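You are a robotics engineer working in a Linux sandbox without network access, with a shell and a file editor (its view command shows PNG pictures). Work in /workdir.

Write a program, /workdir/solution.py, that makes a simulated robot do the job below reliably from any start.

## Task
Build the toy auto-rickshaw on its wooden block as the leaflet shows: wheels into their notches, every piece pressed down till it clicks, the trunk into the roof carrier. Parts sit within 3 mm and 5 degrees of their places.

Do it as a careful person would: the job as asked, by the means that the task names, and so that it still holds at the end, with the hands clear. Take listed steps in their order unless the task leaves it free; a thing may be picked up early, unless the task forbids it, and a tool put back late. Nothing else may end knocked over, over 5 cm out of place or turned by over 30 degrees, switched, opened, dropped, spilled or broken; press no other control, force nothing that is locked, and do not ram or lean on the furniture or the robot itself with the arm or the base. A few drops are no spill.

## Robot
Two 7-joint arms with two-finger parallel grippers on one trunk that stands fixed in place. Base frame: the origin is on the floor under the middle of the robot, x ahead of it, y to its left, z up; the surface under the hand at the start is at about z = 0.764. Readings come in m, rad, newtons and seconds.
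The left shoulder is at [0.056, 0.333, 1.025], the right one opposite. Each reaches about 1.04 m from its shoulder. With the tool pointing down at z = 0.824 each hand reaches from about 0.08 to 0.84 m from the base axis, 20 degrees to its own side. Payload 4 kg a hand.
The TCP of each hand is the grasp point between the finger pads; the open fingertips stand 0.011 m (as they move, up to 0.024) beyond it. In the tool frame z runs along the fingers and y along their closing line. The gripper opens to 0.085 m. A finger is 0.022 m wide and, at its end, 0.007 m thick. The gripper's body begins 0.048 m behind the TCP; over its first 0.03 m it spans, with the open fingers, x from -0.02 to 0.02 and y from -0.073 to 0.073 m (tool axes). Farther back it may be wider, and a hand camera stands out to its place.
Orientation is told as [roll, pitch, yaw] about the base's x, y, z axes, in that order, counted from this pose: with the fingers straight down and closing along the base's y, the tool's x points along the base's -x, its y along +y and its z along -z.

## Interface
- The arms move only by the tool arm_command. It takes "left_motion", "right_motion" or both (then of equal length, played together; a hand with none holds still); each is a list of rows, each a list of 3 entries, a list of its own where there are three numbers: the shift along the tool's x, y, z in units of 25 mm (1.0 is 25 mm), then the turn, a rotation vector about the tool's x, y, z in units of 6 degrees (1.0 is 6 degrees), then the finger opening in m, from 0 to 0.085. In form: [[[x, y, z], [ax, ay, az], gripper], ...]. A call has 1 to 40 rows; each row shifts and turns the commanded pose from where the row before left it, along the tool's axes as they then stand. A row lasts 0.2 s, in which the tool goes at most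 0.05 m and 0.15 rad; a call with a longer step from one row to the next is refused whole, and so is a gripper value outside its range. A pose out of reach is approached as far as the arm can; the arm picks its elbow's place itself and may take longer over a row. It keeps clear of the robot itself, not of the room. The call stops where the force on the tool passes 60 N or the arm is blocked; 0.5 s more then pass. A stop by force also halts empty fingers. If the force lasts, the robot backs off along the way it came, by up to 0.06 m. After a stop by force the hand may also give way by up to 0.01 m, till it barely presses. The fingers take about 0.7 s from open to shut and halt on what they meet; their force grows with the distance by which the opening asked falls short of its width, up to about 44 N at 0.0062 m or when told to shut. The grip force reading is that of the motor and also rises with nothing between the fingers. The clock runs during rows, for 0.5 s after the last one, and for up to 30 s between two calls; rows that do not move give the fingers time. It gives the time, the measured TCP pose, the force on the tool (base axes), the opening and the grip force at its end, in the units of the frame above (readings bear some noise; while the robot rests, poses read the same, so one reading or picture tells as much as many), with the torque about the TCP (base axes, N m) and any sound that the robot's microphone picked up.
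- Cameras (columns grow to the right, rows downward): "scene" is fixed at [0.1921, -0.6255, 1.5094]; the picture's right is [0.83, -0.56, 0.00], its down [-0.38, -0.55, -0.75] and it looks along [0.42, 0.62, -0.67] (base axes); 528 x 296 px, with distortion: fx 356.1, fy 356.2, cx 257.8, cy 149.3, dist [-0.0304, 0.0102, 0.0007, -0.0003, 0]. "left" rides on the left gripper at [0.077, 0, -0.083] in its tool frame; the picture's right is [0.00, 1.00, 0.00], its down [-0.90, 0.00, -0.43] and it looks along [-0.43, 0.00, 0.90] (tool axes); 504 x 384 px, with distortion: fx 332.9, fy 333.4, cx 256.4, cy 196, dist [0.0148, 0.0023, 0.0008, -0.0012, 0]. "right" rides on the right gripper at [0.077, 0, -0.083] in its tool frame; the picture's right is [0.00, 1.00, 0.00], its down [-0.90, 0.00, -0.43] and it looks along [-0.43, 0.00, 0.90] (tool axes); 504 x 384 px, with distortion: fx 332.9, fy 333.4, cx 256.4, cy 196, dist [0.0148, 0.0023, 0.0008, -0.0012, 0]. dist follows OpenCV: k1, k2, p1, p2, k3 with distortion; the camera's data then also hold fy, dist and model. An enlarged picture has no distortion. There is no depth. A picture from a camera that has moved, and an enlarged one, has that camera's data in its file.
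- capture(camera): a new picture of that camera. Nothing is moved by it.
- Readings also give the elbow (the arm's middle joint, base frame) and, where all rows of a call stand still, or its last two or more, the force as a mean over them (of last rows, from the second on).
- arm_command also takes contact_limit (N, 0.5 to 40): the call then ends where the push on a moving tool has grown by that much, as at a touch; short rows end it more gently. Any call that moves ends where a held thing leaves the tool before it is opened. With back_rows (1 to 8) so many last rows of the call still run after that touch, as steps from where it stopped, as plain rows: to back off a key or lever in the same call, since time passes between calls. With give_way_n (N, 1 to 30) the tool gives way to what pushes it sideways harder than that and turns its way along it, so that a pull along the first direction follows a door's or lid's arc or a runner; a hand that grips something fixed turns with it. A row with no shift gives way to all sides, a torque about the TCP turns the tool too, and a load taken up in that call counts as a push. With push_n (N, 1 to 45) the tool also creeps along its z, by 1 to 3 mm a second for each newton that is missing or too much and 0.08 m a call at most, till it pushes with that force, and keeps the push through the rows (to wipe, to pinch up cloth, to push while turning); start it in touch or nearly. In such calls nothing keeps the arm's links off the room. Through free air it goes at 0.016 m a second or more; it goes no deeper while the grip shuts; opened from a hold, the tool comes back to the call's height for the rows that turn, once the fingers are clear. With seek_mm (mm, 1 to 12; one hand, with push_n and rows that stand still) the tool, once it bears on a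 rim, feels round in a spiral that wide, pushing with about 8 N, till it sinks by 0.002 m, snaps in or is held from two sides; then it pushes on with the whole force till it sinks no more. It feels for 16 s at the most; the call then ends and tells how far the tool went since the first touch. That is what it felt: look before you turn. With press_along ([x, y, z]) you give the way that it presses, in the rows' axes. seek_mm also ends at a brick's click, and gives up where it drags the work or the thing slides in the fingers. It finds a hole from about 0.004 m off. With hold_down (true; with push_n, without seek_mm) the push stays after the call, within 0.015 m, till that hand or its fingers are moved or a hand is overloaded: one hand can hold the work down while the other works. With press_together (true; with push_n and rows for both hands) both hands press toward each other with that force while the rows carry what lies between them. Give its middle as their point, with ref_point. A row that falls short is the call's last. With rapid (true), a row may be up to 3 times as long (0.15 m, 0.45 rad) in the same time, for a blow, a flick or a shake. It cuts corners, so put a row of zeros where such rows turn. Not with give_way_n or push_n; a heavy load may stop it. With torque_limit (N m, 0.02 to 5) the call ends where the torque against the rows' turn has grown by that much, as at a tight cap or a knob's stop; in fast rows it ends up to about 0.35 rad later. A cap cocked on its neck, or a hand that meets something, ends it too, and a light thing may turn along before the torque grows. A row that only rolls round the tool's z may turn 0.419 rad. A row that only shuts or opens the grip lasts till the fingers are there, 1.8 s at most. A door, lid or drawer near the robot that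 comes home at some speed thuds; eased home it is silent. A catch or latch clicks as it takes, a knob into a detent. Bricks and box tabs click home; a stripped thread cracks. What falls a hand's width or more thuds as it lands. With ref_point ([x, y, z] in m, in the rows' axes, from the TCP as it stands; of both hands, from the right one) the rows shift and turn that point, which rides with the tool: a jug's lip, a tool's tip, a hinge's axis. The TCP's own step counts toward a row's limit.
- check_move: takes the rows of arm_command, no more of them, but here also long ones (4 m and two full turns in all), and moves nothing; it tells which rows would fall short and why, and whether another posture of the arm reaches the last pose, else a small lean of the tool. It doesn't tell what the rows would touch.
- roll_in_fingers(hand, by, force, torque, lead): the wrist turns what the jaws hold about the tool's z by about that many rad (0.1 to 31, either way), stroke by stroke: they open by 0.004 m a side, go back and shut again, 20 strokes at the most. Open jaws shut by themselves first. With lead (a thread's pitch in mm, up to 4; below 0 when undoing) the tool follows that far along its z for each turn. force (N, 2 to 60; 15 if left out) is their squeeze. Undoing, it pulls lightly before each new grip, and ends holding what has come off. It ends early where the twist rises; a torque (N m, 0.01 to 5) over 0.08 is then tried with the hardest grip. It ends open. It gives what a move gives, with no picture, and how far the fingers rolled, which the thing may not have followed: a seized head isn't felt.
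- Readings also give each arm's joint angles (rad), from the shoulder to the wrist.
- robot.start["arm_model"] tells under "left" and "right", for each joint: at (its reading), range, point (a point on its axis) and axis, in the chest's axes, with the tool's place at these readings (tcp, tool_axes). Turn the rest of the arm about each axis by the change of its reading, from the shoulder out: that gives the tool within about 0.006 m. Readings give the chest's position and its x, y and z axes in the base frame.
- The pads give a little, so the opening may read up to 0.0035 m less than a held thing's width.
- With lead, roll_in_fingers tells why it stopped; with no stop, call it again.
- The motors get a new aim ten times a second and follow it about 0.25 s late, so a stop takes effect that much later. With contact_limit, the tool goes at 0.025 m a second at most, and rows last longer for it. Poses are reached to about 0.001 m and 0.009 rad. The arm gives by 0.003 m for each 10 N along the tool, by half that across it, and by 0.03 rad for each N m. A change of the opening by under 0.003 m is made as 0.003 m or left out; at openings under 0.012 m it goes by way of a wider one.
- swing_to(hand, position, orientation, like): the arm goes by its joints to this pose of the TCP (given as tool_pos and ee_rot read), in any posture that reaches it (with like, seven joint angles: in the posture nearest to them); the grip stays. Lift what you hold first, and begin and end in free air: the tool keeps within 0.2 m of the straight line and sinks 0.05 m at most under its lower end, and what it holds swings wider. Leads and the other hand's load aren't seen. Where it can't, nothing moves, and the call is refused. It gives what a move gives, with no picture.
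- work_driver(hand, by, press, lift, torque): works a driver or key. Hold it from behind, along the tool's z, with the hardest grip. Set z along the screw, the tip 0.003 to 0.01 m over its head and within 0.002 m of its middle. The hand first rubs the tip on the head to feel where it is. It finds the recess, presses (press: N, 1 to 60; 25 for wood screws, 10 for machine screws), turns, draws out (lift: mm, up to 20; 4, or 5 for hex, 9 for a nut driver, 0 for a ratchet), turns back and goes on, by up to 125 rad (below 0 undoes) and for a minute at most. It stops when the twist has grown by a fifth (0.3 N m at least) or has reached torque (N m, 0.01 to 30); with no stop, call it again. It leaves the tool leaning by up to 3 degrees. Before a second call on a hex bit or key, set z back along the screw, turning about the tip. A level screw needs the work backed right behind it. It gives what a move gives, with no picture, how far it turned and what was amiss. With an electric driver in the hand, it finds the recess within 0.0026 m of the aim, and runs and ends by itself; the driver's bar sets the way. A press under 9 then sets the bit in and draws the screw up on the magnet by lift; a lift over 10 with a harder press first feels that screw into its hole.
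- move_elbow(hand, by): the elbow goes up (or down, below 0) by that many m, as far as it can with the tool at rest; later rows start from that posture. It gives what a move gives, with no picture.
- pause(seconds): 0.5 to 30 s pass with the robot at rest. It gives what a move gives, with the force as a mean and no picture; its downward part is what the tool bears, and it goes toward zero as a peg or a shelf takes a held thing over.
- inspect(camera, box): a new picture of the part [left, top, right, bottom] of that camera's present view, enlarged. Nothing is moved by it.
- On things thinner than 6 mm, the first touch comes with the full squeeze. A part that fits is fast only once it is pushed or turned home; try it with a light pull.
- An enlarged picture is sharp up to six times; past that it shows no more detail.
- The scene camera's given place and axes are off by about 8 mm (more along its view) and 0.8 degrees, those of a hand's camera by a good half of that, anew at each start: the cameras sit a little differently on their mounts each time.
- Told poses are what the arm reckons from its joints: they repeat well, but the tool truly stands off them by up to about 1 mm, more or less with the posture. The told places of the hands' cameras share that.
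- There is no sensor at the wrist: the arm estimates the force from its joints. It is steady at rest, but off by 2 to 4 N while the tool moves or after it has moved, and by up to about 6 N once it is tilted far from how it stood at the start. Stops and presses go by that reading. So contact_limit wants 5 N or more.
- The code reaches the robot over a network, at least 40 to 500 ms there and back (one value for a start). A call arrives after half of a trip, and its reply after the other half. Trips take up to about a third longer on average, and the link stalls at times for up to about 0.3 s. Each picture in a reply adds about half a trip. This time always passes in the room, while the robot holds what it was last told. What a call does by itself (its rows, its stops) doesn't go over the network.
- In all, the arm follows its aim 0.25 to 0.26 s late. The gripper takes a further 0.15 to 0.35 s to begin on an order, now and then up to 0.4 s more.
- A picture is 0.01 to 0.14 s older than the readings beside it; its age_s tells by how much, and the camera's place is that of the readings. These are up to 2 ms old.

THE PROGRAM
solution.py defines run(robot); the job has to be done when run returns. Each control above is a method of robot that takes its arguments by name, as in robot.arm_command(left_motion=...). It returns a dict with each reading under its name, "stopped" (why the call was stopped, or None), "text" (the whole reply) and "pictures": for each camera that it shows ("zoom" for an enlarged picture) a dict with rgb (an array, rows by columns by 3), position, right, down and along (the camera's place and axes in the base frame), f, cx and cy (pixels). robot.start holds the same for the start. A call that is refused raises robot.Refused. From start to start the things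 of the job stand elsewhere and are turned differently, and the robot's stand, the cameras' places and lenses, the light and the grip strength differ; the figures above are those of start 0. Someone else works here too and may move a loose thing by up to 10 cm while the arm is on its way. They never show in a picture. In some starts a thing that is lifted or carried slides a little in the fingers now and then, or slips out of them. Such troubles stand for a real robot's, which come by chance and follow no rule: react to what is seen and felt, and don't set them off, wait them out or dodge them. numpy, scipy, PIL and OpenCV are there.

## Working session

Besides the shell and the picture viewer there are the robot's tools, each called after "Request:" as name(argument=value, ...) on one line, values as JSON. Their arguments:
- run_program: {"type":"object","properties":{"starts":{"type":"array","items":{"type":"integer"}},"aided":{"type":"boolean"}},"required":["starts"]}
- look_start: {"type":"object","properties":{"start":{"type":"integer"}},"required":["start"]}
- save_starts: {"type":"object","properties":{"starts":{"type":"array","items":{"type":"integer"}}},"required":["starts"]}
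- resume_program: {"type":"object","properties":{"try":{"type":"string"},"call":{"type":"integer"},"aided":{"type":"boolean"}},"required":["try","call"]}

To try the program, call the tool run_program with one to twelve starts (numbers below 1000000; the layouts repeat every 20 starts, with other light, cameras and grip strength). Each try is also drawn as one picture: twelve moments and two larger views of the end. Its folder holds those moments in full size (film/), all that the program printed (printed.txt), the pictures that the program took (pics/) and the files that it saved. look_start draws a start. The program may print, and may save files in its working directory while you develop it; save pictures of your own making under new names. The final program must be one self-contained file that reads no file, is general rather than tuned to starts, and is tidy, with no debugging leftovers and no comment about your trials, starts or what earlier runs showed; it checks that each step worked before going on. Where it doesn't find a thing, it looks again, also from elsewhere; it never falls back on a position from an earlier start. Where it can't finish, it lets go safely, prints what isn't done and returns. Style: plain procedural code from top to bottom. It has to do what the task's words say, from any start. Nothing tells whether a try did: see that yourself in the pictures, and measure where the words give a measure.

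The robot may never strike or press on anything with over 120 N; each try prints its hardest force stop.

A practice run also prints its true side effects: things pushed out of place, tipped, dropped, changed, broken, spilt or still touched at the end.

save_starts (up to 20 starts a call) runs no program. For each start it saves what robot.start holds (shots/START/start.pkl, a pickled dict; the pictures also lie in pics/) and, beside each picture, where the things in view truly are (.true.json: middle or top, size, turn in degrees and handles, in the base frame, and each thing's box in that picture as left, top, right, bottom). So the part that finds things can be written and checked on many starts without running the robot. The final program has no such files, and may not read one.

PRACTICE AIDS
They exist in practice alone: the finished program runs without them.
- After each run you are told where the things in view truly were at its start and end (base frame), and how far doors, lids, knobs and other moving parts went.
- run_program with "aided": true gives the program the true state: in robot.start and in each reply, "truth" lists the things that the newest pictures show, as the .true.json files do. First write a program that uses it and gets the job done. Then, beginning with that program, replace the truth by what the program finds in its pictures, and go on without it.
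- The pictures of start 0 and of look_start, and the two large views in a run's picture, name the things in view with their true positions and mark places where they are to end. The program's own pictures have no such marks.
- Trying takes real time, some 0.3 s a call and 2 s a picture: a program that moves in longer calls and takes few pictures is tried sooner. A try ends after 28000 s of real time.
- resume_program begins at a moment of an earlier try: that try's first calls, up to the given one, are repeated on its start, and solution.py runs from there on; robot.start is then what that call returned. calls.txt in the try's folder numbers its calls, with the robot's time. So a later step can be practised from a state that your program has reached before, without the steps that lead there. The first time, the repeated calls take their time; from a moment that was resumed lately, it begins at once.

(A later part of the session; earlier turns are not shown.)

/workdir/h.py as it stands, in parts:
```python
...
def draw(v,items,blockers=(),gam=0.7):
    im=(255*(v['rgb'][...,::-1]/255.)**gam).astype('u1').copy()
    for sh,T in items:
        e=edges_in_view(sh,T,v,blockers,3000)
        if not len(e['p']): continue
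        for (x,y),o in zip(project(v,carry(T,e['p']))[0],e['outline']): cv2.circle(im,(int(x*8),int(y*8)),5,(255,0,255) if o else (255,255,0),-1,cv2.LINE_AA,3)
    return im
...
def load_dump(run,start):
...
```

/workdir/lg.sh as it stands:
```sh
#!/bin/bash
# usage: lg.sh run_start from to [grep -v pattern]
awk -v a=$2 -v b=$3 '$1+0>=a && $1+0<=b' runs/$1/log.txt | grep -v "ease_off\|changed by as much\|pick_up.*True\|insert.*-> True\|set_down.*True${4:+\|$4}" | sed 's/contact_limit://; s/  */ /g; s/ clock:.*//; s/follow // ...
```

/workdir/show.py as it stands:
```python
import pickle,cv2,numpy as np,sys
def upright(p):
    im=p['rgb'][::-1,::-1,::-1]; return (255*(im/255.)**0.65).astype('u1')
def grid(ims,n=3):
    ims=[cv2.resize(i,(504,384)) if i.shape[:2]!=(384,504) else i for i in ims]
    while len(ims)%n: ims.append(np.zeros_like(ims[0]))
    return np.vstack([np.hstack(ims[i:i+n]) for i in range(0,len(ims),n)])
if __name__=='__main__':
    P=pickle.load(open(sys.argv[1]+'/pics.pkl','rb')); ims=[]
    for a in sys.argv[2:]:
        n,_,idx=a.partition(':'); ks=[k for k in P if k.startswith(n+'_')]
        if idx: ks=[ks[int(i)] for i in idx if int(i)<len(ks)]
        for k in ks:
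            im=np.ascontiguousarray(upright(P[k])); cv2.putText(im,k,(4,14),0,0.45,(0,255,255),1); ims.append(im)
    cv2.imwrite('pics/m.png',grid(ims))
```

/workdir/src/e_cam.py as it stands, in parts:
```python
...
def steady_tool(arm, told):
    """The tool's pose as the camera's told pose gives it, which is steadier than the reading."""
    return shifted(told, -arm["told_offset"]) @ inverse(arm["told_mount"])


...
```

```bash
cd /workdir; cat src/l_work.py src/m_run.py; cat x_dev.py; cat h.py
```

```text
# ---------------------------------------------------------------- looking at the work

STAND_OFF, LOW_HOVER = 45, 0.012


def follow(job, name, T, views, nudges, stiffness):
    """Fits the piece from its expected pose and from nudged copies of that; gives the best score and pose."""
    shape, blockers = job["shapes"][name], known_things(job, [name])
    results = []
    for step in [np.zeros(6), *nudges]:
        U = refine_pose(shape, nudged(T, step, carry(T, shape["middle"])), views, blockers, (3, 2, 1.5, 1, 1, 0.7), stiffness)
        results.append((judge(job, name, U, views) - 0.03 * step.any(), U))
    return max(results, key=lambda result: result[0])


def picture_of(job, hand, name, T):
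    return take_picture(job, hand, carry(T, job["shapes"][name]["hull"]), 0.012)


def track(job, hand, name):
    """Corrects the pose of a resting piece by a picture from close by; tells whether the piece is still there."""
    T = job["poses"][name]
    nudges = [np.r_[about(EZ, azimuth) @ EX * 0.005, 0, 0, 0] for azimuth in range(0, 360, 90)]
    score, found = follow(job, name, T, [picture_of(job, hand, name, T)], nudges, stiffness_of(3, 0.2, 1, 5))
    if score > 0.4:
        job["poses"][name] = found
    else:
        forget(job, name, T)
    return score > 0.4


def check_grip(job, hand):
    """Sees how the piece sits in the fingers; tells whether it could be made out."""
    arm = job[hand]
    view = picture_of(job, hand, arm["holds"], arm["tool"] @ arm["grip"])
    T, (x, y, z) = arm["tool"] @ arm["grip"], arm["tool"][:3, :3].T
    nudges = [np.r_[shift * z, np.radians(turn) * y] for shift, turn in ((0.005, 0), (0, 8), (0, -8))]
    sight = unit(carry(T, job["shapes"][arm["holds"]]["middle"]) - view["T"][:3, 3])
    stiffness = stiffness_of(3, 3, 3, 3)
    stiffness[:3, :3] += np.outer(sight, sight) * 8 / (0.3 * MM) ** 2
    score, found = follow(job, arm["holds"], T, [view], nudges, stiffness)
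    if score > 0.35:
        arm["grip"] = inverse(arm["tool"]) @ found
    return score > 0.35


def see_vehicle(job, hand, view):
    """The vehicle's pose as this hand's camera finds it, which takes in the small errors of the arm."""
    arm = job[hand]
    names = tuple(name for name in job["fitted"] if KIT[name]["clicks"])
    blockers = known_things(job, ["frame", *names])
    if arm["holds"]:
        blockers.append((dict(job["shapes"][arm["holds"]], shrink=-MM), arm["tool"] @ arm["grip"]))
    shape, T = vehicle_shape(names), job["poses"]["frame"]
    found = refine_pose(shape, T, [view], blockers, (2.5, 2, 1.5, 1, 1, 0.7), stiffness_of(1, 0.2, 0.05, 0.3))
    share, count = edge_agreement(shape, found, view, blockers)
    return found if share > 0.35 and count > 40 else T


def misplacement(job, hand, name, home):
    """How far a piece that was let go sits from its place in the vehicle, in metres and degrees, and its pose."""
    job["poses"][name] = T = job["poses"]["frame"] @ home
    vehicle = see_vehicle(job, hand, take_picture(job, hand))
    view = picture_of(job, hand, name, T)
    score, found = follow(job, name, vehicle @ home, [view], [np.r_[EZ * up, 0, 0, 0] for up in (0.004, 0.008)],
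                          stiffness_of(1, 3, 3, 3))
    if score < 0.3:
        return np.inf, np.inf, T
    return distance_between(found, vehicle @ home), alike(name, found, vehicle @ home), found


# ---------------------------------------------------------------- handling a piece

def lower(job, hand, depth, force, stride=1.5 * MM):
    """Lowers the tool slowly by the depth or till it meets the force; tells whether it was stopped."""
    return move(job, hand, [shifted(job[hand]["tool"], -EZ * depth)], stride, rest=2, contact_limit=force) is not None


def ease_off(job, hand, free):
    """Raises the tool till it bears about as little as it did in free air."""
    for _ in range(3):
        push = job[hand]["force"][2] - free[2]
        if push > 4:
            move(job, hand, [shifted(job[hand]["tool"], EZ * push / 5 * MM)], rest=2)


def let_go(job, hand, opening):
    arm = job[hand]
    set_opening(job, hand, opening)
    arm["holds"] = None
    move(job, hand, [arm["tool"] @ offset(0, 0, -STAND_OFF)], 0.012, rest=2)


def pick_up(job, name, plan):
    """Takes the piece and lifts it; tells whether the hand holds it."""
    hand, arm, planned = plan["hand"], job[plan["hand"]], job["poses"][name]
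    set_opening(job, hand, plan["come"])
    if not travel(job, hand, planned @ plan["lean"] @ plan["grasp"] @ offset(0, 0, -STAND_OFF), rest=2):
        return False
    if not track(job, hand, name):
        return False
    T = job["poses"][name]
    if distance_between(T, planned) > 0.005 or angle_between(T, planned) > 6:
        return False
    goal = T @ plan["lean"] @ plan["grasp"]
    move(job, hand, [goal @ offset(0, 0, 10 - STAND_OFF), goal], 0.005, rest=2, contact_limit=10)
    arm["held_width"] = plan["width"]
    miss = inverse(arm["tool"]) @ goal
    if np.linalg.norm(miss[:3, 3]) < 0.003:
        set_opening(job, hand, 0)
    forget(job, name, T)
    if arm["opening"] or not still_held(arm):
        let_go(job, hand, plan["come"])
        return False
    arm["holds"] = name
    arm["grip"] = rigid(rotation(rotation_vector(miss[:3, :3]) * EY), miss[:3, 3] * [1, 0, 1]) @ inverse(plan["grasp"])
    move(job, hand, [shifted(arm["tool"], EZ * 0.018)], 0.005, rest=1)
    return True


def bring_over(job, hand, end):
    """Carries the held piece to a height over its end pose where it is clear of everything."""
    arm, things = job[hand], obstacles(job)
    load = job["shapes"][arm["holds"]], arm["grip"]
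    tools = [shifted(end @ inverse(arm["grip"]), EZ * height) for height in np.arange(0.025, 0.13, 0.01)]
    tools = [tool for tool, strain in zip(tools, postures(hand, tools)[1]) if strain < np.inf]
    if not tools:
        return False
    goal = max(tools, key=lambda tool: hand_clearance(tool, arm["width"], things, 0.009, load))
    return travel(job, hand, goal, rest=2)


def set_down(job, name, plan):
    """Stands the held piece on the board; tells whether it got there."""
    hand, arm = plan["hand"], job[plan["hand"]]
    if not bring_over(job, hand, plan["end"]):
        return False
    check_grip(job, hand)
    goal, free = plan["end"] @ inverse(arm["grip"]), arm["force"]
    move(job, hand, [rigid(goal[:3, :3], np.r_[goal[:2, 3], arm["tool"][2, 3]]), shifted(goal, EZ * 0.005)], 0.005, contact_limit=8)
    lower(job, hand, arm["tool"][2, 3] - goal[2, 3] + 0.002, 5, 0.7 * MM)
    ease_off(job, hand, free)
    job["poses"][name] = shifted(plan["end"], (arm["tool"][:3, 3] - goal[:3, 3]) * [1, 1, 0])
    let_go(job, hand, plan["go"])
    return True


def insert(job, name, plan):
    """Lowers the held piece into its place and pushes it home; tells whether it went in."""
    hand, arm = plan["hand"], job[plan["hand"]]
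    home = inverse(job["poses"]["frame"]) @ plan["end"]
    if not bring_over(job, hand, plan["end"]):
        return False
    clicks = job["clicks"]
    for attempt in range(4):
        if not still_held(arm):
            return False
        check_grip(job, hand)
        goal = see_vehicle(job, hand, take_picture(job, hand)) @ home @ inverse(arm["grip"])
        level = rigid(goal[:3, :3], np.r_[goal[:2, 3], arm["tool"][2, 3]])
        move(job, hand, [level, shifted(goal, EZ * LOW_HOVER)], 0.005, rest=2, contact_limit=8)
        if attempt == 0:
            continue
        free = arm["force"]
        lower(job, hand, arm["tool"][2, 3] - goal[2, 3] + 0.002, 8 if KIT[name]["clicks"] else 5)
        if KIT[name]["clicks"] and job["clicks"] == clicks:
            if arm["tool"][2, 3] - goal[2, 3] > 0.005:
                move(job, hand, [], rest=3, push_n=12, seek_mm=4, press_along=(-arm["tool"][2, :3]).tolist())
            else:
                lower(job, hand, 0.008, 20, MM)
        if job["clicks"] > clicks or arm["tool"][2, 3] - goal[2, 3] < (0.004 if KIT[name]["clicks"] else 0.002):
            ease_off(job, hand, free)
            let_go(job, hand, plan["go"])
            return True
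        move(job, hand, [shifted(arm["tool"], EZ * 0.012)], 0.005, rest=2)
    return False


def press_poses(job, name, T):
    """Hands and tool poses with the shut fingertips on the piece's top, and the cost of each."""
    shape = job["shapes"][name]
    top = shape["skin"]["p"][shape["skin"]["n"][:, 2] > 0.95]
    top = top[~hidden(shape, EZ * 2.0, top)]
    top = top[np.argsort(np.linalg.norm(top[:, :2], axis=1))[:400:4]]
    turns = about(EZ, np.arange(0, 360, 30)) @ T[:3, :3] @ POINTING_DOWN
    tools = np.array([rigid(R, point + EZ * fingertip(0) * MM) for point in carry(T, top) for R in turns])
    lever = np.repeat(np.linalg.norm(top[:, :2], axis=1), len(turns))
    return tools, np.array([lever / 0.004 + reach_cost(job, hand, tools, 0 * lever) for hand in HANDS])


def press_home(job, name, T):
    """Presses the piece, which sits in its socket, down with shut fingers; tells whether it clicked."""
    tools, bounds = press_poses(job, name, T)
    others, itself = obstacles(job, [name]), [(job["shapes"][name], T)]

    def tightness(k):
        tool = tools[k % len(tools)]
        gap = min(hand_clearance(shifted(tool, EZ * up), 0, others, 4 * MM) for up in (-0.003, 0.01))
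        return 3 * MM / gap if gap > MM and hand_clearance(shifted(tool, EZ * 3 * MM), 0, itself, 3 * MM) > 2 * MM else np.inf

    k, _ = cheapest(bounds.ravel(), tightness)
    if k is None:
        return False
    hand, goal, clicks = HANDS[k // len(tools)], tools[k % len(tools)], job["clicks"]
    set_opening(job, hand, 0)
    if not travel(job, hand, shifted(goal, EZ * 0.03), rest=2):
        return False
    move(job, hand, [shifted(goal, EZ * 0.005)], 0.005, rest=2, contact_limit=8)
    for depth, force in ((0.014, 15), (0.008, 15)):
        if job["clicks"] == clicks:
            lower(job, hand, depth, force, MM)
    move(job, hand, [shifted(goal, EZ * 0.04)], 0.01, rest=2)
    return job["clicks"] > clicks


def put_aside(job, hand):
    """Frees the hand: a piece that it still holds is lowered onto a free part of the board."""
    arm, name = job[hand], job[hand]["holds"]
    shape, T = job["shapes"][name], arm["tool"] @ arm["grip"]
    if arm["width"] > 0.8:
        bottom = carry(T, shape["hull"])[:, 2].min()
        base = np.r_[carry(T, shape["middle"])[:2], bottom]
        for spot in free_spots(job, name, min(shape["reach"], 0.04)):
            if bring_over(job, hand, shifted(T, spot - base)):
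                lower(job, hand, 0.13, 6, 3 * MM)
                break
    forget(job, name, arm["tool"] @ arm["grip"])
    let_go(job, hand, min(WIDEST, max(arm["width"], arm["held_width"]) + 12))


def fit_piece(job, name):
    """Brings the piece to its place, finding it anew as often as it gets away; tells whether it sits there."""
    for _ in range(12):
        if name not in job["poses"] and not search(job, name):
            return False
        plan = plan_move(job, name)
        if plan is None:
            forget(job, name, job["poses"][name])
            continue
        if not pick_up(job, name, plan):
            continue
        hand, clicks = plan["hand"], job["clicks"]
        if not (set_down if plan["stop"] else insert)(job, name, plan):
            put_aside(job, hand)
        elif not plan["stop"]:
            home = inverse(job["poses"]["frame"]) @ plan["end"]
            distance, angle, T = misplacement(job, hand, name, home)
            if not KIT[name]["clicks"]:
                done = distance < 0.0025 and angle < 4
            else:
                done = job["clicks"] > clicks or (distance < 0.008 and press_home(job, name, T))
            if done:
                job["poses"][name] = plan["end"]
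                job["fitted"].append(name)
                return True
            forget(job, name, T)
    return False
# ---------------------------------------------------------------- the job

STEPS = [("rear axle", "front wheel"), ("floor", "mudguard"), ("driver seat", "passenger seat", "headlamp"), ("handlebar",),
         ("rear shell", "cowl"), ("windscreen",), ("right door", "left door"), ("canopy",), ("roof carrier", "trunk")]


def build(job):
    if not get_bearings(job):
        return
    for name in KIT:
        if name not in job["poses"]:
            locate(job, name, job["survey"])
    for name in itertools.chain(*STEPS):
        if not fit_piece(job, name):
            return


def run(robot):
    job = start_job(robot)
    build(job)
    for hand in HANDS:
        park(job, hand)
    missing = [name for name in KIT if name not in job["fitted"]]
    print("Not fitted: " + ", ".join(missing) if missing else "The rickshaw is built.")
import pickle,time,traceback,sys
_log=open('log.txt','w'); _t0=time.time(); _store=[]; _job=[None]; _depth=[0]
def _fmt(a):
    if isinstance(a,np.ndarray):
        if a.shape==(4,4):
            B=_job[0]['poses'].get('board',np.eye(4)) if _job[0] else np.eye(4); D=inverse(B)@a
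            return '<%.1f %.1f %.1f|%.1f %.1f %.1f>'%(*D[:3,3]*1000,*Rotation.from_matrix(D[:3,:3]).as_euler('xyz',degrees=True))
        return str(np.round(a,3).tolist()) if a.size<=7 else 'arr%s'%(a.shape,)
    if isinstance(a,dict): return '' if 'poses' in a else 'v%d'%a['id'] if 'id' in a else '{%s}'%' '.join('%s:%s'%(k,_fmt(v)) for k,v in a.items()) if len(a)<10 else 'dict'
    if isinstance(a,(list,tuple)): return '['+' '.join(_fmt(x) for x in a[:8])+']'
    if isinstance(a,(float,np.floating)): return '%.3g'%a
    return str(a)[:150]
def log(*a): print('%4.0f'%(_job[0] or {}).get('clock',0),' '*_depth[0]+' '.join(_fmt(x) for x in a),file=_log,flush=True)
def _trace(name):
    f=globals()[name]
    def g(*a,**k):
        _depth[0]+=1; t=time.process_time()
        try: r=f(*a,**k)
        finally: _depth[0]-=1
        log(name,*a,*k.values(),'->',r,'(%.0fs)'%(time.process_time()-t) if time.process_time()-t>2 else ''); return r
    globals()[name]=g
_enlarge=enlarge
def enlarge(job,hand,corners):
    v=_enlarge(job,hand,corners); v['id']=len(_store)
    _store.append(dict(jpg=cv2.imencode('.jpg',v['rgb'],[cv2.IMWRITE_JPEG_QUALITY,96,cv2.IMWRITE_JPEG_SAMPLING_FACTOR,cv2.IMWRITE_JPEG_SAMPLING_FACTOR_444])[1],f=v['f'],c=v['c'],told=v['told'],hand=hand,width=v['width'],poses=dict(job['poses']),holds=job[hand]['holds'],grip=job[hand].get('grip'),clock=job.get('clock')))
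    return v
_take_reading=take_reading
def take_reading(job,reply):
    _job[0]=job; job['clock']=reply.get('clock',0); job['calls']=job.get('calls',0)+1
    job['text']=reply.get('text','')
    if reply.get('stopped') or 'heard' in job['text']: log('  !',str(reply.get('stopped') or '')[:130],*[l for l in job['text'].split('\n') if 'heard' in l])
    if 'truth' in reply: job['truth']=reply['truth']
    return _take_reading(job,reply)
def dump(job):
    keep=lambda arm:{k:v for k,v in arm.items() if k!='evidence'}
    pickle.dump(dict(pics=_store,poses=job['poses'],table=job['table'],fitted=job['fitted'],survey=[v['id'] for v in job['survey']],**{h:keep(job[h]) for h in HANDS}),open('dump.pkl','wb'))

def _d(A,B):
    D=inverse(A)@B; return '(%.1f %.1f %.1f|%.1f %.1f %.1f)'%(*D[:3,3]*1000,*np.degrees(rotation_vector(D[:3,:3])))
def _wrap(name):
    def deco(w):
        f=globals()[name]; globals()[name]=lambda *a,**k: w(f,*a,**k)
    return deco
def _short(name):
    @_wrap(name)
    def _(f,job,*a):
        _depth[0]+=1
        try: r=f(job,*a)
        finally: _depth[0]-=1
        log(name,a[0] if a else '','->',r); return r
@_wrap('follow')
def _(f,job,name,T,views,*a):
    r=f(job,name,T,views,*a); log('follow',sys._getframe(2).f_code.co_name,*views,'%.2f'%r[0],_d(T,r[1])); return r
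@_wrap('see_vehicle')
def _(f,job,hand,view):
    r=f(job,hand,view); log('vehicle',view,'UNSEEN' if r is job['poses']['frame'] else _d(job['poses']['frame'],r)); return r
@_wrap('plan_move')
def _(f,job,name):
    t=time.process_time(); p=f(job,name); tl=lambda T:np.degrees(np.arccos(-T[2,2]))
    if p is None: log('PLAN',name,job['poses'][name],'NONE'); return p
    T=job['poses'][name]; tip=carry(p['grasp'],EZ*fingertip(p['width'])*MM)/MM
    log('PLAN',name,T,'%s w%.0f come%.0f go%.0f tilt %.0f>%.0f tip(%.0f %.0f %.0f) lean%.0f'%(p['hand'][0],p['width'],p['come'],p['go'],tl(T@p['lean']@p['grasp']),tl(p['end']@p['grasp']),*tip,angle_between(p['lean'],np.eye(4))),*(['STOP',p['end']] if p['stop'] else []),'%.0fs'%(time.process_time()-t)); return p
@_wrap('move')
def _(f,job,hand,poses,*a,**k):
    arm=job[hand]; r=f(job,hand,poses,*a,**k); who=sys._getframe(2).f_code.co_name
    if who in('lower','ease_off') or 'push_n' in k or (r and who!='travel'):
        held=inverse(job['poses']['frame'])@arm['tool']@(arm['grip'] if arm['holds'] else offset(0,0,fingertip(0)))
        if arm['holds']: held=shifted(held,-KIT[arm['holds']]['place'][:3,3])
        log(who,{a:b for a,b in k.items() if a in('contact_limit','push_n')},'at',np.round(held[:3,3]*1000,1),'F',np.round(arm['force'],1),'w%.1f'%arm['width'],job['text'][:330].replace('\n',' ') if 'push_n' in k else '')
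    return r
_find_path=find_path
def find_path(job,hand,goal):
    r=_find_path(job,hand,goal)
    if r is None: log('NOPATH',hand,job[hand]['tool'],goal)
    return r
for _n in 'get_bearings locate search pick_up insert set_down press_home put_aside fit_piece'.split(): _short(_n)
@_wrap('study')
def _(f,job,name,centre):
    n=len(_store); r=f(job,name,centre); log('study',name,'v%d..'%n,r,job.get('score'),job['poses'].get(name)); return r
@_wrap('fit_anywise')
def _(f,job,*a):
    r=f(job,*a); job['score']=r[0]; return r
@_wrap('build')
def _(f,job):
    try: f(job)
    except Exception: log('CRASH'); traceback.print_exc(file=_log); _log.flush()
    log('END fitted',len(job['fitted']),'calls',job['calls'],'pics',len(_store),'real %.0f'%(time.time()-_t0)); dump(job)
# offline harness
import glob,pickle,time,sys,json,os
for _f in sorted(glob.glob('/workdir/src/*.py')): exec(compile(open(_f).read(),_f,'exec'))
from show import grid
np.set_printoptions(precision=2,suppress=True,linewidth=190)
RUNS={int(r.split('start')[1])%20:r for r in glob.glob('/workdir/runs/01[234]_start*') if os.path.exists(r+'/survey.pkl')}
def load(k):
    D=pickle.load(open(RUNS[k]+'/survey.pkl','rb'))
    job=dict(table=0.764,poses={},fitted=[],survey=[],leaflet=[],shapes={n:shape_of(e['model']) for n,e in KIT.items()},F=D['F'])
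    job['shapes'].update(frame=shape_of(frame_model),board=shape_of(board_model,4.0),leaflet=shape_of(leaflet_model,6.0))
    V={}
    for h in HANDS:
        arm=job[h]=dict(lens=D['lens'][h],opening=85,holds=None,pairs=[D['start'][h]]+[(p['reading'],p['told']) for p in D['pics'].values() if p['hand']==h])
        match_told_poses(arm); arm['mount']=arm['told_mount']
    if os.path.exists(f'/workdir/cache/cal{k}.pkl'):
        c=pickle.load(open(f'/workdir/cache/cal{k}.pkl','rb'))
        for h in HANDS: job[h]['mount']=c[h]
        job['poses'].update(c['poses'])
    for n,p in D['pics'].items():
        v=dict(make_view(dict(rgb=cv2.imdecode(p['jpg'],1),f=p['f'],cx=p['c'][0],cy=p['c'][1])),hand=p['hand'],told=p['told'],width=min(85,p['width']),name=n)
        place_view(job[p['hand']],v); V[n]=v
    return job,V
def draw(v,items,blockers=(),gam=0.7):
    im=(255*(v['rgb'][...,::-1]/255.)**gam).astype('u1').copy()
    for sh,T in items:
        e=edges_in_view(sh,T,v,blockers,3000)
        if not len(e['p']): continue
        for (x,y),o in zip(project(v,carry(T,e['p']))[0],e['outline']): cv2.circle(im,(int(x*8),int(y*8)),5,(255,0,255) if o else (255,255,0),-1,cv2.LINE_AA,3)
    return im
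TRUTH={}
_n=None
for _l in open('/workdir/tab.txt'):
    if not _l.startswith(' '): _n=_l.strip(); continue
    _a=_l.replace('[',' ').replace(']',' ').replace(',',' ').split()
    TRUTH.setdefault((_n,int(_a[0])),[]).append([float(x) for x in _a[1:11]])
NAMES={'rear axle':'rear axle','front wheel':'front wheel','floor':'toy floor','mudguard':'front mudguard','headlamp':'toy headlamp','driver seat':'driver seat','passenger seat':'passenger seat','handlebar':'toy handlebar','rear shell':'rear shell','cowl':'front cowl','windscreen':'toy windscreen','right door':'grille door','left door':'grille door','canopy':'toy canopy','roof carrier':'roof carrier','trunk':'toy trunk'}
def in_pocket(job,k,n):
    P=job['F']@KIT[n]['pocket']; c=carry(P,job['shapes'][n]['middle'])
    return any(np.linalg.norm(np.array(t[:3])-c)<0.004 and abs(t[6]+90)<3 and t[7]<5 for t in TRUTH.get((NAMES[n],k),[]))

def load_dump(run,start):
    D=pickle.load(open(f'/workdir/runs/{run}_start{start}/dump.pkl','rb'))
    job=dict(table=D['table'],poses=dict(D['poses']),fitted=[],survey=[],clicks=0,shapes={n:shape_of(e['model']) for n,e in KIT.items()})
    job['shapes'].update(frame=shape_of(frame_model),board=shape_of(board_model,4.0),leaflet=shape_of(leaflet_model,6.0))
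    for h in HANDS: job[h]=D[h]
    class Lazy(dict):
        def __missing__(s,i):
            p=D['pics'][i]
            v=dict(make_view(dict(rgb=cv2.imdecode(p['jpg'],1),f=p['f'],cx=p['c'][0],cy=p['c'][1])),hand=p['hand'],told=p['told'],width=min(85,p['width']),id=i,poses=p['poses'],holds=p['holds'],grip=p['grip'])
            place_view(job[p['hand']],v); s[i]=v; return v
    V=Lazy(); job['survey']=[V[i] for i in D['survey']]; job['npics']=len(D['pics'])
    keep=job['poses']; job['poses']={n:keep['board']@e['pocket'] for n,e in KIT.items()}|{n:keep[n] for n in('board','frame')}
    for h in HANDS: learn_backdrop(job,h,[v for v in job['survey'][:-2] if v['hand']==h])
    job['poses']=keep
    return job,V
def fmt(job,a):
    D=inverse(job['poses']['board'])@a
    return '<%.1f %.1f %.1f|%.1f %.1f %.1f>'%(*D[:3,3]*1000,*Rotation.from_matrix(D[:3,:3]).as_euler('xyz',degrees=True))
```

```bash
cd /workdir; ls runs/016_start73; wc -l runs/016_start*/log.txt; ./lg.sh 016_start73 150 900 | head -120
```

```text
calls.txt
dump.pkl
film
film.png
log.txt
pics
printed.txt
solution.py
   328 runs/016_start60/log.txt
   524 runs/016_start62/log.txt
   418 runs/016_start67/log.txt
   306 runs/016_start73/log.txt
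  1576 total
 153 track v34 0.76 (6.0 -0.1 -0.1|0 0 -0.1)
 153 pick_up front wheel -> False
 153 PLAN front wheel <26.3 90.4 -7.4|0 -0.4 15.3> l w15 come27 go27 tilt 0>0 tip(0 0 9) 1s
 160 track v35 0.63 (-0.4 -0.3 0|-0.1 0 0.1)
 169 check_grip v36 0.54 (-0.4 0.2 -0.3|0.8 -0.1 -0.3)
 169 vehicle v37 (0.2 -0.9 0.1|0 0 0)
 173 check_grip v38 0.55 (-0.1 0 0|0 -0.2 0.1)
 173 vehicle v39 (0.3 -0.6 0|0 0 0)
 178 lower {5} at [0.3 -0.2 -0.3] F [0.9 1.6 4.3] w14.8 
 181 vehicle v40 (0.7 -0.5 0|0 0 -0.1)
 181 misplacement v41 0.59 (-0.2 -0.2 0.5|-0.1 0.1 0)
 181 fit_piece front wheel -> True
 181 PLAN floor <-239.9 -50.0 -24.3|0 -0.1 0.1> l w8 come20 go20 tilt 0>0 tip(-13 -0 17) 1s
 187 track v42 0.89 (0 -0.1 0.1|0.1 0.1 0)
 197 check_grip v43 0.89 (-0.1 0.1 -0.1|0 0.2 -0.3)
 197 vehicle v44 (0.2 -0.4 0|0 0 -0.1)
 200 check_grip v45 0.88 (0 0 0.1|-0.1 0 0)
 200 vehicle v46 (0.5 -0.4 0|0 0 -0.1)
 205 lower {8} at [0.8 0.4 2.4] F [-0.4 0.2 2.1] w8.0 
 208 ! heard: snap
 208 lower {20} at [0.5 0.4 0.9] F [-3.5 1.9 12.5] w8.0 
 214 vehicle v47 (0.8 0 0|0 0 -0.1)
 214 misplacement v48 0.88 (-0.3 0.3 1.5|0.2 -0.1 -0.3)
 214 fit_piece floor -> True
 214 PLAN mudguard <-192.7 145.3 -24.5|0 0 -0.1> l w36 come48 go48 tilt 0>0 tip(-3 0 18) 0s
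 221 track v49 0.96 (-0.1 -0.3 0.4|0.1 0.7 0.2)
 231 check_grip v50 0.84 (-0.1 -0.1 0.1|0 -0.1 -0.2)
 231 vehicle v51 (0.4 0.4 0|0 0 -0.2)
 234 check_grip v52 0.87 (0.1 0.3 -0.1|0.3 -0.2 0)
 234 vehicle v53 (0.1 0.2 0|0 0 -0.2)
 238 lower {8} at [0.2 0.5 11.4] F [0.6 0.9 1.9] w36.0 
 241 !  3 (left hand): it sank and bears again or is held from two sides
 241 insert {push_n:12} at [0.7 -1.0 2.2] F [1.3 -0.5 1.4] w36.0
 244 vehicle v54 (-1.3 -0.7 0.1|0 0 -0.5)
 244 misplacement v55 0.75 (1.3 0.4 1.4|0 0.8 -0.2)
 254 lower {15} at [67.6 1.3 37.1] F [-0.4 1.8 13.4] w0.0 
 257 ! heard: snap
 257 lower {15} at [67.4 1.4 36.1] F [-2.3 3.7 21.7] w0.0 
 259 press_home mudguard -> True
 259 fit_piece mudguard -> True
 259 PLAN driver seat <-295.2 65.1 -25.0|0 0 0.1> l w34 come39 go46 tilt 0>0 tip(-0 0 12) 1s
 265 track v56 0.66 (0 -0.3 0|0.1 0 0.1)
 278 check_grip v57 0.80 (0.1 0 -0.2|0 1.4 0)
 278 vehicle v58 (0.1 -0.5 0.1|0 0 -0.4)
 281 check_grip v59 0.73 (-1.8 0 0.5|0 7.9 -0.1)
 281 vehicle v60 (0.1 -0.4 0.2|0 0 -0.2)
 286 lower {8} at [-0.3 -0.2 7.3] F [1.8 -0.1 3.2] w34.0 
 303 insert {push_n:12} at [-0.1 -1.4 3.5] F [-3.3 0.9 10.0] w34.0
 310 vehicle v61 (-0.6 -0.6 0|0 0 0.1)
 310 misplacement v62 0.76 (0.3 1.1 3.3|-1.2 0.2 0.5)
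 324 lower {15} at [6.2 -0.9 35.1] F [-1.4 3.3 12.2] w0.0 
 327 lower {15} at [6.6 -0.2 34.9] F [-4.7 5.7 24.0] w0.0 
 329 press_home driver seat -> False
 338 study driver seat v63.. True 0.612 <5.9 -1.8 12.3|-1.2 0.6 0.4>
 338 search driver seat -> True
 338 PLAN driver seat <5.9 -1.8 12.3|-1.2 0.6 0.4> l w34 come46 go46 tilt 1>0 tip(0 0 8) 0s
 344 track v66 0.57 (0.6 0.2 0|0.2 -0.1 0.3)
 357 check_grip v67 0.82 (-0.3 0.2 -0.1|0.3 1.9 0.3)
 357 vehicle v68 UNSEEN
 361 check_grip v69 0.70 (0 0 0|0.2 0 0.2)
 361 vehicle v70 UNSEEN
 365 lower {8} at [-0.8 -0.3 7.8] F [-0.3 0.2 1.3] w34.0 
 382 insert {push_n:12} at [-1.4 -2.8 3.9] F [11.2 4.2 6.9] w34.0
 388 vehicle v71 (0.4 0.4 0.2|0 0 0.1)
 388 misplacement v72 0.45 (-0.2 0 1.3|0.2 -0.7 0.2)
 402 lower {15} at [8.3 1.1 35.2] F [-0.9 1.1 14.6] w0.0 
 405 lower {15} at [8.4 2.3 35.4] F [-0.1 -0.2 3.4] w0.0 
 407 press_home driver seat -> False
 416 study driver seat v73.. True 0.626 <6.7 -4.0 11.9|-2.0 0.8 0.1>
 416 search driver seat -> True
 416 PLAN driver seat <6.7 -4.0 11.9|-2.0 0.8 0.1> r w34 come46 go46 tilt 2>0 tip(0 0 3) 0s
 428 track v76 0.73 (-0.2 0.7 0|0.1 0 -0.9)
 436 check_grip v77 0.82 (0.1 0 -0.2|0 -2.0 0)
 436 vehicle v78 (-0.8 1.0 0.1|0 0 0)
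 439 check_grip v79 0.70 (1.6 0 0.4|0 -7.8 0)
 439 vehicle v80 (-0.2 0.5 0|0 0 -0.2)
 444 lower {8} at [-0.7 2.1 9.5] F [-0.4 -0.3 -1.8] w34.0 
 456 !  3 (right hand): it sank and bears again or is held from two sides
 456 insert {push_n:12} at [0.6 -2.7 3.8] F [0.9 0.7 1.7] w34.0
 459 vehicle v81 (-0.1 -0.7 0|0 0 -0.2)
 459 misplacement v82 0.57 (0.2 -0.1 1.1|-0.1 0.2 0.2)
 477 lower {15} at [7.7 -0.1 35.0] F [-1.5 0.9 13.8] w0.0 
 480 lower {15} at [7.9 0.9 34.7] F [-5.5 3.0 25.4] w0.0 
 481 press_home driver seat -> False
 492 study driver seat v83.. True 0.579 <5.8 -4.1 11.3|-2.0 2.7 1.1>
 492 search driver seat -> True
 492 PLAN driver seat <5.8 -4.1 11.3|-2.0 2.7 1.1> l w34 come46 go46 tilt 3>0 tip(0 0 8) 0s
 498 track v86 0.51 (0.6 0.4 0|0.1 0 0.2)
 512 check_grip v87 0.90 (-0.1 0.2 0.2|0.5 -0.5 0.4)
 512 vehicle v88 (0 1.1 0.1|0 0 0.1)
 516 check_grip v89 0.66 (-0.1 0 0.1|0.1 0.3 0.1)
 516 vehicle v90 UNSEEN
 520 lower {8} at [-0.1 0.4 9.1] F [-0.2 0.6 2.2] w34.0 
 526 !  3 (left hand): it sank and bears again or is held from two sides
 526 insert {push_n:12} at [-0.6 -4.0 3.2] F [0.8 -0.9 4.1] w34.0
 529 vehicle v91 (0 0.2 0.1|0 0 -0.1)
 529 misplacement v92 0.42 (-0.2 -0.1 1.5|-0.2 -0.5 -0.3)
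 543 lower {15} at [7.9 0.7 35.0] F [-0.5 1.7 13.0] w0.0 
 546 lower {15} at [8.1 1.9 34.8] F [-2.6 4.1 24.5] w0.0 
 548 press_home driver seat -> False
 558 study driver seat v93.. True 0.634 <6.4 -4.4 11.4|0 -0.2 179.9>
 558 search driver seat -> True
 558 PLAN driver seat <6.4 -4.4 11.4|0 -0.2 179.9> l w34 come46 go46 tilt 0>0 tip(0 0 3) 0s
 564 track v96 0.54 (-0.1 -0.1 0|0.1 0.2 -0.3)
 572 check_grip v97 0.77 (0 0.1 -0.1|0.2 -0.9 0)
 572 vehicle v98 (-0.7 0.2 0.2|0 0 -0.1)
 576 check_grip v99 0.66 (0.1 0.1 0|-0.1 -0.5 0.1)
 576 vehicle v100 (-0.8 0 0.1|0 0 -0.1)
 580 lower {8} at [-0.3 -0.3 8.6] F [1.0 1.1 2.4] w34.0 
 586 !  3 (left hand): it sank and bears again or is held from two sides
 586 insert {push_n:12} at [-2.2 -3.2 3.0] F [0.7 0.8 3.4] w34.0
 590 vehicle v101 UNSEEN
 590 misplacement v102 0.30 (-0.1 0 7.6|0 0.9 0.3)
 599 study driver seat v103.. True 0.66 <5.2 -2.8 11.5|-0.2 0.4 0.3>
 599 search driver seat -> True
 599 PLAN driver seat <5.2 -2.8 11.5|-0.2 0.4 0.3> r w34 come46 go46 tilt 0>0 tip(0 0 8) 0s
 610 track v106 0.74 (0 0.8 0|0 0 -0.4)
 618 check_grip v107 0.79 (0.3 0 0.1|0 -1.1 -0.1)
 618 vehicle v108 (0.9 -1.6 0.2|0 0 -0.1)
 622 check_grip v109 0.70 (1.7 0 0.5|0 -8.0 0.1)
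```

```bash
cd /workdir; cat show.py | head -40; cat > t15.py <<'E'
from h import *
run,start=sys.argv[1:3]
job,V=load_dump(run,int(start))
ims=[]
for a in sys.argv[3:]:
    i,*nm=a.split(':'); v=V[int(i)]
    items=[]
    if nm and nm[0]=='h': items=[(job['shapes'][v['holds']],steady_tool(job[v['hand']],v['told'])@v['grip'])]
    elif nm and nm[0]: items=[(job['shapes'][n],v['poses'][n]) for n in job['shapes'] if n in v['poses'] and any(x in n for x in nm)]
    im=draw(v,items); cv2.putText(im,str(i),(5,20),0,0.6,(0,0,255),2); ims.append(im)
n=3 if len(ims)>4 else 2
while len(ims)%n: ims.append(np.zeros_like(ims[0]))
ims=[cv2.resize(i,(504,383)) for i in ims]
cv2.imwrite('pics/t.png',np.vstack([np.hstack(ims[k:k+n]) for k in range(0,len(ims),n)]))
E
python t15.py 016 73 57 59:h 62 63 64 65
```

```text
import pickle,cv2,numpy as np,sys
def upright(p):
    im=p['rgb'][::-1,::-1,::-1]; return (255*(im/255.)**0.65).astype('u1')
def grid(ims,n=3):
    ims=[cv2.resize(i,(504,384)) if i.shape[:2]!=(384,504) else i for i in ims]
    while len(ims)%n: ims.append(np.zeros_like(ims[0]))
    return np.vstack([np.hstack(ims[i:i+n]) for i in range(0,len(ims),n)])
if __name__=='__main__':
    P=pickle.load(open(sys.argv[1]+'/pics.pkl','rb')); ims=[]
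    for a in sys.argv[2:]:
        n,_,idx=a.partition(':'); ks=[k for k in P if k.startswith(n+'_')]
        if idx: ks=[ks[int(i)] for i in idx if int(i)<len(ks)]
        for k in ks:
            im=np.ascontiguousarray(upright(P[k])); cv2.putText(im,k,(4,14),0,0.45,(0,255,255),1); ims.append(im)
    cv2.imwrite('pics/m.png',grid(ims))
```

View /workdir/pics/t.png

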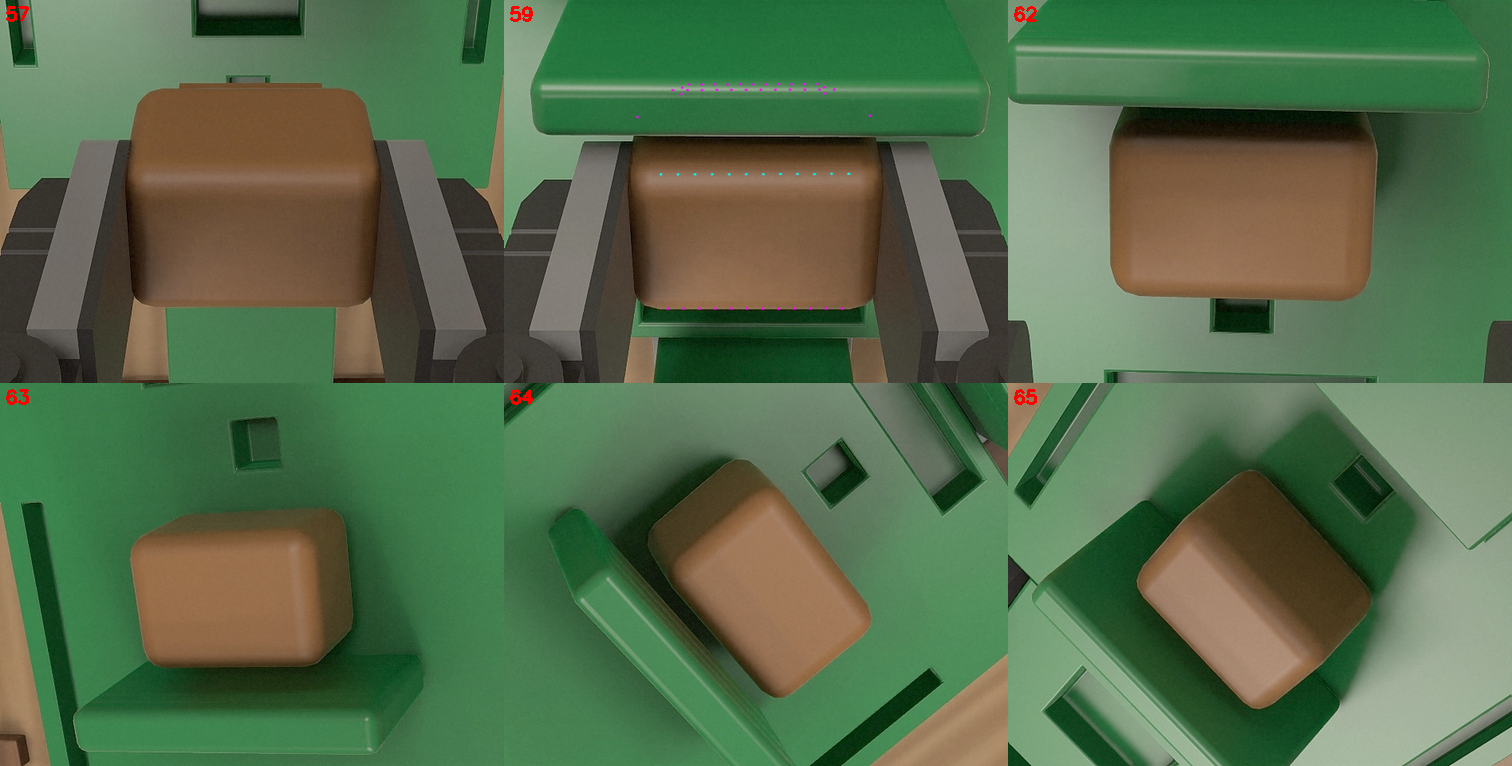

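```bash
cd /workdir; ./lg.sh 016_start73 623 2000 'PLAN\|track\|check_grip\|search' | head -90
```

```text
 626 lower {8} at [-0.3 -1.3 5.5] F [-0.2 -0.5 -0.4] w34.0 
 636 !  3 (right hand): it sank and bears again or is held from two sides
 636 insert {push_n:12} at [3.7 -3.7 4.2] F [-0.3 1.2 0.9] w34.0
 637 vehicle v112 (1.2 0.7 0.2|0 0 0)
 642 lower {8} at [0.6 1.0 8.9] F [0 -0.8 -0.3] w34.0 
 655 !  3 (right hand): it sank and bears again or is held from two sides
 655 insert {push_n:12} at [3.2 -0.3 3.2] F [-0.4 0 1.7] w34.0
 658 vehicle v113 (-1.1 -0.5 0.1|0 0 0)
 658 misplacement v114 0.59 (0.2 -0.3 8.4|0.1 0.1 0.5)
 672 study driver seat v115.. True 0.581 <8.7 -1.3 11.6|-0.2 3.4 1.0>
 690 vehicle v120 (1.0 -0.6 0.2|0 0 0)
 694 vehicle v122 (1.0 -0.5 0.4|0 0 -0.2)
 698 lower {8} at [0.6 -1.2 8.1] F [-0.3 0.5 0.7] w34.0 
 703 !  3 (right hand): it sank and bears again or is held from two sides
 703 insert {push_n:12} at [3.1 -0.5 3.2] F [-2.1 0.7 1.1] w34.0
 706 vehicle v123 (-1.3 -0.5 0.2|0 0 0)
 706 misplacement v124 0.61 (0.3 -0.2 8.9|0.5 0.2 -0.2)
 720 study driver seat v125.. True 0.585 <9.0 -1.4 11.5|-0.3 2.3 0>
 745 vehicle v130 (-1.2 -1.3 0.2|0 0 -0.1)
 749 vehicle v132 (0.7 -1.2 0.3|0 0 -0.1)
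 753 lower {8} at [0.5 -1.1 7.3] F [-0.3 0.5 0.9] w34.0 
 770 insert {push_n:12} at [4.3 -9.0 4.7] F [3.4 -3.0 9.3] w34.0
 772 vehicle v134 UNSEEN
 776 lower {8} at [1.0 0.8 10.1] F [0.7 -2.3 -0.5] w34.0 
 794 insert {push_n:12} at [-1.8 -9.1 5.7] F [0.9 -5.3 10.5] w34.0
 795 vehicle v136 UNSEEN
 800 lower {8} at [0.3 0.1 10.2] F [0.7 -0.5 0.6] w34.0 
 810 insert {push_n:12} at [-7.6 -4.7 10.0] F [3.5 0.5 6.2] w34.0
 812 insert driver seat -> False
 818 lower {6} at [-301.3 -74.6 -24.9] F [0.3 -1.3 0.8] w34.0 
 821 put_aside right -> None
 841 study driver seat v137.. False 0.292 None
 871 study driver seat v143.. True 0.7 <-281.5 -75.2 -12.7|-179.9 89.0 179.7>
 871 locate driver seat -> True
 897 vehicle v148 UNSEEN
 901 vehicle v150 UNSEEN
 905 lower {8} at [0.2 -0.7 9.0] F [-0.2 0 1.9] w34.0 
 922 insert {push_n:12} at [-8.9 -5.0 3.3] F [2.9 4.4 5.1] w34.0
 928 vehicle v151 UNSEEN
 928 misplacement v152 0.27 (0.1 0 1.0|0 -0.6 0)
 941 study driver seat v153.. True 0.638 <-3.9 -6.0 12.0|-0.8 -2.3 179.8>
 956 vehicle v158 UNSEEN
 960 vehicle v160 UNSEEN
 964 lower {8} at [-0.3 0.1 9.2] F [0.9 0.7 1.7] w34.0 
 974 insert {push_n:12} at [-7.0 5.7 9.2] F [4.2 -0.8 8.1] w34.0
 976 vehicle v162 UNSEEN
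 980 lower {8} at [0.7 0.3 8.9] F [2.0 0.8 2.4] w34.0 
 997 insert {push_n:12} at [1.4 1.0 9.1] F [3.6 2.1 9.0] w34.0
 999 vehicle v164 UNSEEN
1003 lower {8} at [-0.4 -0.5 9.1] F [0.5 0.7 1.0] w34.0 
1020 insert {push_n:12} at [-0.5 -0.2 9.0] F [4.5 2.9 9.7] w34.0
1022 insert driver seat -> False
1028 lower {6} at [-303.2 -74.0 -26.2] F [0.3 0.8 2.6] w34.0 
1031 put_aside left -> None
1047 study driver seat v165.. True 0.771 <-295.8 -73.3 -17.8|-0.2 1.5 1.1>
1062 vehicle v170 UNSEEN
1066 vehicle v172 UNSEEN
1070 lower {8} at [0.5 -0.3 9.5] F [0.7 0.2 3.3] w34.0 
1087 insert {push_n:12} at [-0.1 -0.1 9.4] F [0.6 4.4 9.8] w34.0
1089 vehicle v174 UNSEEN
1093 lower {8} at [0.3 -0.3 9.5] F [1.3 0.9 3.5] w34.0 
1110 insert {push_n:12} at [0.3 0.5 9.5] F [1.3 1.0 7.6] w34.0
1111 vehicle v176 (-0.3 1.6 0.1|0 0 -0.1)
1115 lower {8} at [-0.1 1.8 9.5] F [0.8 0.4 2.2] w34.0 
1133 insert {push_n:12} at [0.1 2.0 9.3] F [-0.4 -0.7 10.1] w34.0
1134 insert driver seat -> False
1141 lower {6} at [-301.7 -75.2 -25.8] F [1.6 0.9 2.2] w34.0 
1144 put_aside left -> None
1160 study driver seat v177.. True 0.774 <-294.2 -74.3 -18.0|-0.5 1.1 0.5>
1166 pick_up driver seat -> False
1166 fit_piece driver seat -> False
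1166 END fitted 4 calls 343 pics 181 real 1602
```

```bash
cd /workdir; ./lg.sh 016_start67 170 640 'search' | head -110
```

```text
 174 lower {5} at [0 0.5 0.5] F [0.2 -0.8 1.0] w6.7 
 178 vehicle v35 (-0.3 0.1 0.1|0 0 0.1)
 178 misplacement v36 0.66 (-0.1 0.3 0.3|-0.2 0 -0.1)
 178 fit_piece rear axle -> True
 178 PLAN front wheel <4.2 80.5 -7.6|-0.1 -4.3 139.0> r w15 come27 go27 tilt 4>0 tip(0 0 9) 1s
 190 track v37 0.58 (0.3 0.2 0|0.1 0 -0.1)
 201 check_grip v38 0.36 (0.4 -0.4 -0.2|-0.6 -8.0 -0.1)
 201 vehicle v39 (-0.1 0 0.1|0 0 0)
 205 check_grip v40 0.39 (-0.2 -0.2 0.2|-0.3 0 0.6)
 205 vehicle v41 (0 -0.1 0.1|0 0 0)
 210 lower {5} at [2.3 -0.8 5.5] F [-0.5 -4.5 -0.6] w14.9 
 211 check_grip v42 0.40 (0.4 0.1 -0.3|0.2 0 0)
 211 vehicle v43 (-1.1 -0.4 0.1|0 0 -0.1)
 216 lower {5} at [1.0 -0.3 6.8] F [1.2 -2.9 -0.8] w14.9 
 218 check_grip v44 0.39 (0.2 0.1 -0.1|0.2 0 0.1)
 218 vehicle v45 (-1.0 -0.6 0|0 0 -0.1)
 223 lower {5} at [-0.7 -0.4 8.3] F [-0.5 -0.8 -0.3] w14.9 
 225 insert front wheel -> False
 230 lower {6} at [19.4 -76.0 -2.2] F [0.3 -0.2 -1.3] w14.9 
 233 put_aside right -> None
 250 study front wheel v46.. False 0.196 None
 280 study front wheel v52.. True 0.639 <70.8 -75.1 -6.7|0.4 1.5 -0.9>
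 280 locate front wheel -> True
 280 PLAN front wheel <70.8 -75.1 -6.7|0.4 1.5 -0.9> r w15 come27 go27 tilt 2>0 tip(0 0 9) 1s
 287 track v55 0.77 (0.5 -0.7 0|-0.2 0 0.5)
 301 check_grip v56 0.53 (0.1 -0.2 -0.1|-0.2 0 0.2)
 301 vehicle v57 (-1.1 -0.6 0.1|0 0 -0.1)
 305 check_grip v58 0.53 (0.1 0 -0.1|0 -8.2 0.1)
 305 vehicle v59 (-1.0 -0.7 0.1|0 0 -0.1)
 310 lower {5} at [-1.4 -0.8 1.2] F [0.4 -1.2 0.5] w15.1 
 314 vehicle v60 (-1.0 -1.1 0.1|0 0 0.1)
 314 misplacement v61 0.59 (0.3 -0.3 0.4|0.2 0.1 -0.2)
 314 fit_piece front wheel -> True
 314 PLAN floor <-240.0 -49.8 -24.2|0 -0.1 0.1> l w8 come20 go20 tilt 0>0 tip(-13 -0 17) 1s
 324 track v62 0.89 (-0.2 0.1 0.1|0.1 0.1 0)
 334 check_grip v63 0.88 (-0.1 0.1 0|0.2 0.1 0)
 334 vehicle v64 (-0.3 -0.6 0|0 0 0.1)
 338 check_grip v65 0.87 (0 0 0|-0.1 0 0.1)
 338 vehicle v66 (-1.0 -0.8 0|0 0 0.2)
 343 lower {8} at [-0.9 0.3 2.5] F [-0.9 1.3 2.4] w7.9 
 346 ! heard: snap
 346 lower {20} at [-0.4 0.8 1.3] F [-3.3 2.9 12.4] w7.9 
 354 vehicle v67 (-0.4 0.7 0|0 0 0.2)
 354 misplacement v68 0.86 (-0.2 -0.2 1.6|0.2 0 0.3)
 354 fit_piece floor -> True
 354 PLAN mudguard <-126.9 110.2 -23.0|16.7 5.9 124.4> r w36 come48 go48 tilt 19>15 tip(0 0 20) 0s
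 366 track v69 0.93 (-0.5 -0.7 0.4|-0.1 0.4 0.1)
 380 check_grip v70 0.83 (0.3 0 0|-0.2 0 0.3)
 380 vehicle v71 (-0.6 -0.1 0|0 0 0)
 383 check_grip v72 0.83 (0 -0.1 0|-0.2 0 0)
 383 vehicle v73 (-0.6 0.1 0|0 0 0)
 388 lower {8} at [-0.6 0.5 11.1] F [1.8 -2.1 0.1] w36.0 
 393 !  3 (right hand): it sank and bears again or is held from two sides
 393 insert {push_n:12} at [3.0 -0.5 2.0] F [-0.9 -1.3 -0.3] w36.0
 396 vehicle v74 (0.4 -0.5 0|0 0 0)
 396 misplacement v75 0.74 (0.5 0.1 4.3|-0.4 2.9 0.3)
 412 lower {15} at [67.4 1.4 37.5] F [-2.4 -1.4 10.4] w0.0 
 414 ! heard: snap
 414 lower {15} at [68.0 2.0 36.0] F [-5.0 -2.8 22.5] w0.0 
 417 press_home mudguard -> True
 417 fit_piece mudguard -> True
 417 PLAN driver seat <-326.2 227.5 -25.2|-74.0 -75.1 95.1> l w31 come43 go43 tilt 4>15 tip(-3 1 8) STOP <-295.1 25.2 -13.0|90.0 -90.0 0> 2s
 428 track v76 0.66 (0.1 0.4 -0.1|0.2 0.2 -0.3)
 440 check_grip v77 0.69 (0.1 0.1 -0.3|1.1 -0.7 -7.2)
 445 lower {5} at [-302.8 25.1 -19.4] F [0.5 1.1 1.9] w30.7 
 448 PLAN driver seat <-295.6 25.1 -13.0|90.0 -90.0 0> r w34 come46 go46 tilt 45>45 tip(-0 0 12) 0s
 459 track v78 0.78 (0 -0.4 -0.5|-0.7 0.1 0)
 473 check_grip v79 0.63 (0 -0.1 0.4|0 -0.4 -0.1)
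 473 vehicle v80 (-0.2 0.1 0.3|0 0 0.1)
 477 check_grip v81 0.56 (1.1 0 0.5|-0.1 -8.1 0)
 477 vehicle v82 UNSEEN
 483 lower {8} at [0.9 0.6 5.2] F [1.8 0.8 -0.4] w34.0 
 500 insert {push_n:12} at [3.3 -1.6 3.8] F [10.9 -1.5 5.5] w34.0
 505 vehicle v83 UNSEEN
 505 misplacement v84 0.13 (0 0 8.3|-0.3 0.1 0.1)
 526 study driver seat v85.. True 0.645 <8.8 -0.5 11.4|1.1 0.8 -0.3>
 526 PLAN driver seat <8.8 -0.5 11.4|1.1 0.8 -0.3> l w34 come46 go46 tilt 1>0 tip(0 0 3) 0s
 539 track v88 0.80 (-0.4 0.5 0|-0.1 0 1.2)
 549 check_grip v89 0.84 (0.1 0 -0.1|-0.4 -1.7 0.3)
 549 vehicle v90 (1.1 -0.7 0.2|0 0 0)
 553 check_grip v91 0.71 (1.5 0 0.4|-0.1 -7.5 0)
 553 vehicle v92 (1.2 -0.3 0.2|0 0 0)
 558 lower {8} at [1.6 -0.6 7.5] F [-0.4 -0.3 1.0] w34.0 
 575 insert {push_n:12} at [-1.5 1.6 2.8] F [-3.6 2.6 10.0] w34.0
 584 vehicle v93 (0.3 1.4 0.2|0 0 -0.1)
 584 misplacement v94 0.57 (-0.3 -0.2 -0.5|0.5 -0.4 0.1)
 594 lower {15} at [7.1 2.3 35.3] F [-0.9 0 2.3] w0.0 
 597 lower {15} at [7.1 2.4 34.9] F [-3.0 1.8 11.9] w0.0 
 599 press_home driver seat -> False
 621 study driver seat v95.. True 0.67 <4.6 1.6 11.6|0.8 -0.1 -0.4>
 621 PLAN driver seat <4.6 1.6 11.6|0.8 -0.1 -0.4> r w34 come46 go46 tilt 1>0 tip(0 0 8) 0s
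 633 track v98 0.63 (0.3 -0.4 0|0.1 -0.3 0)
```

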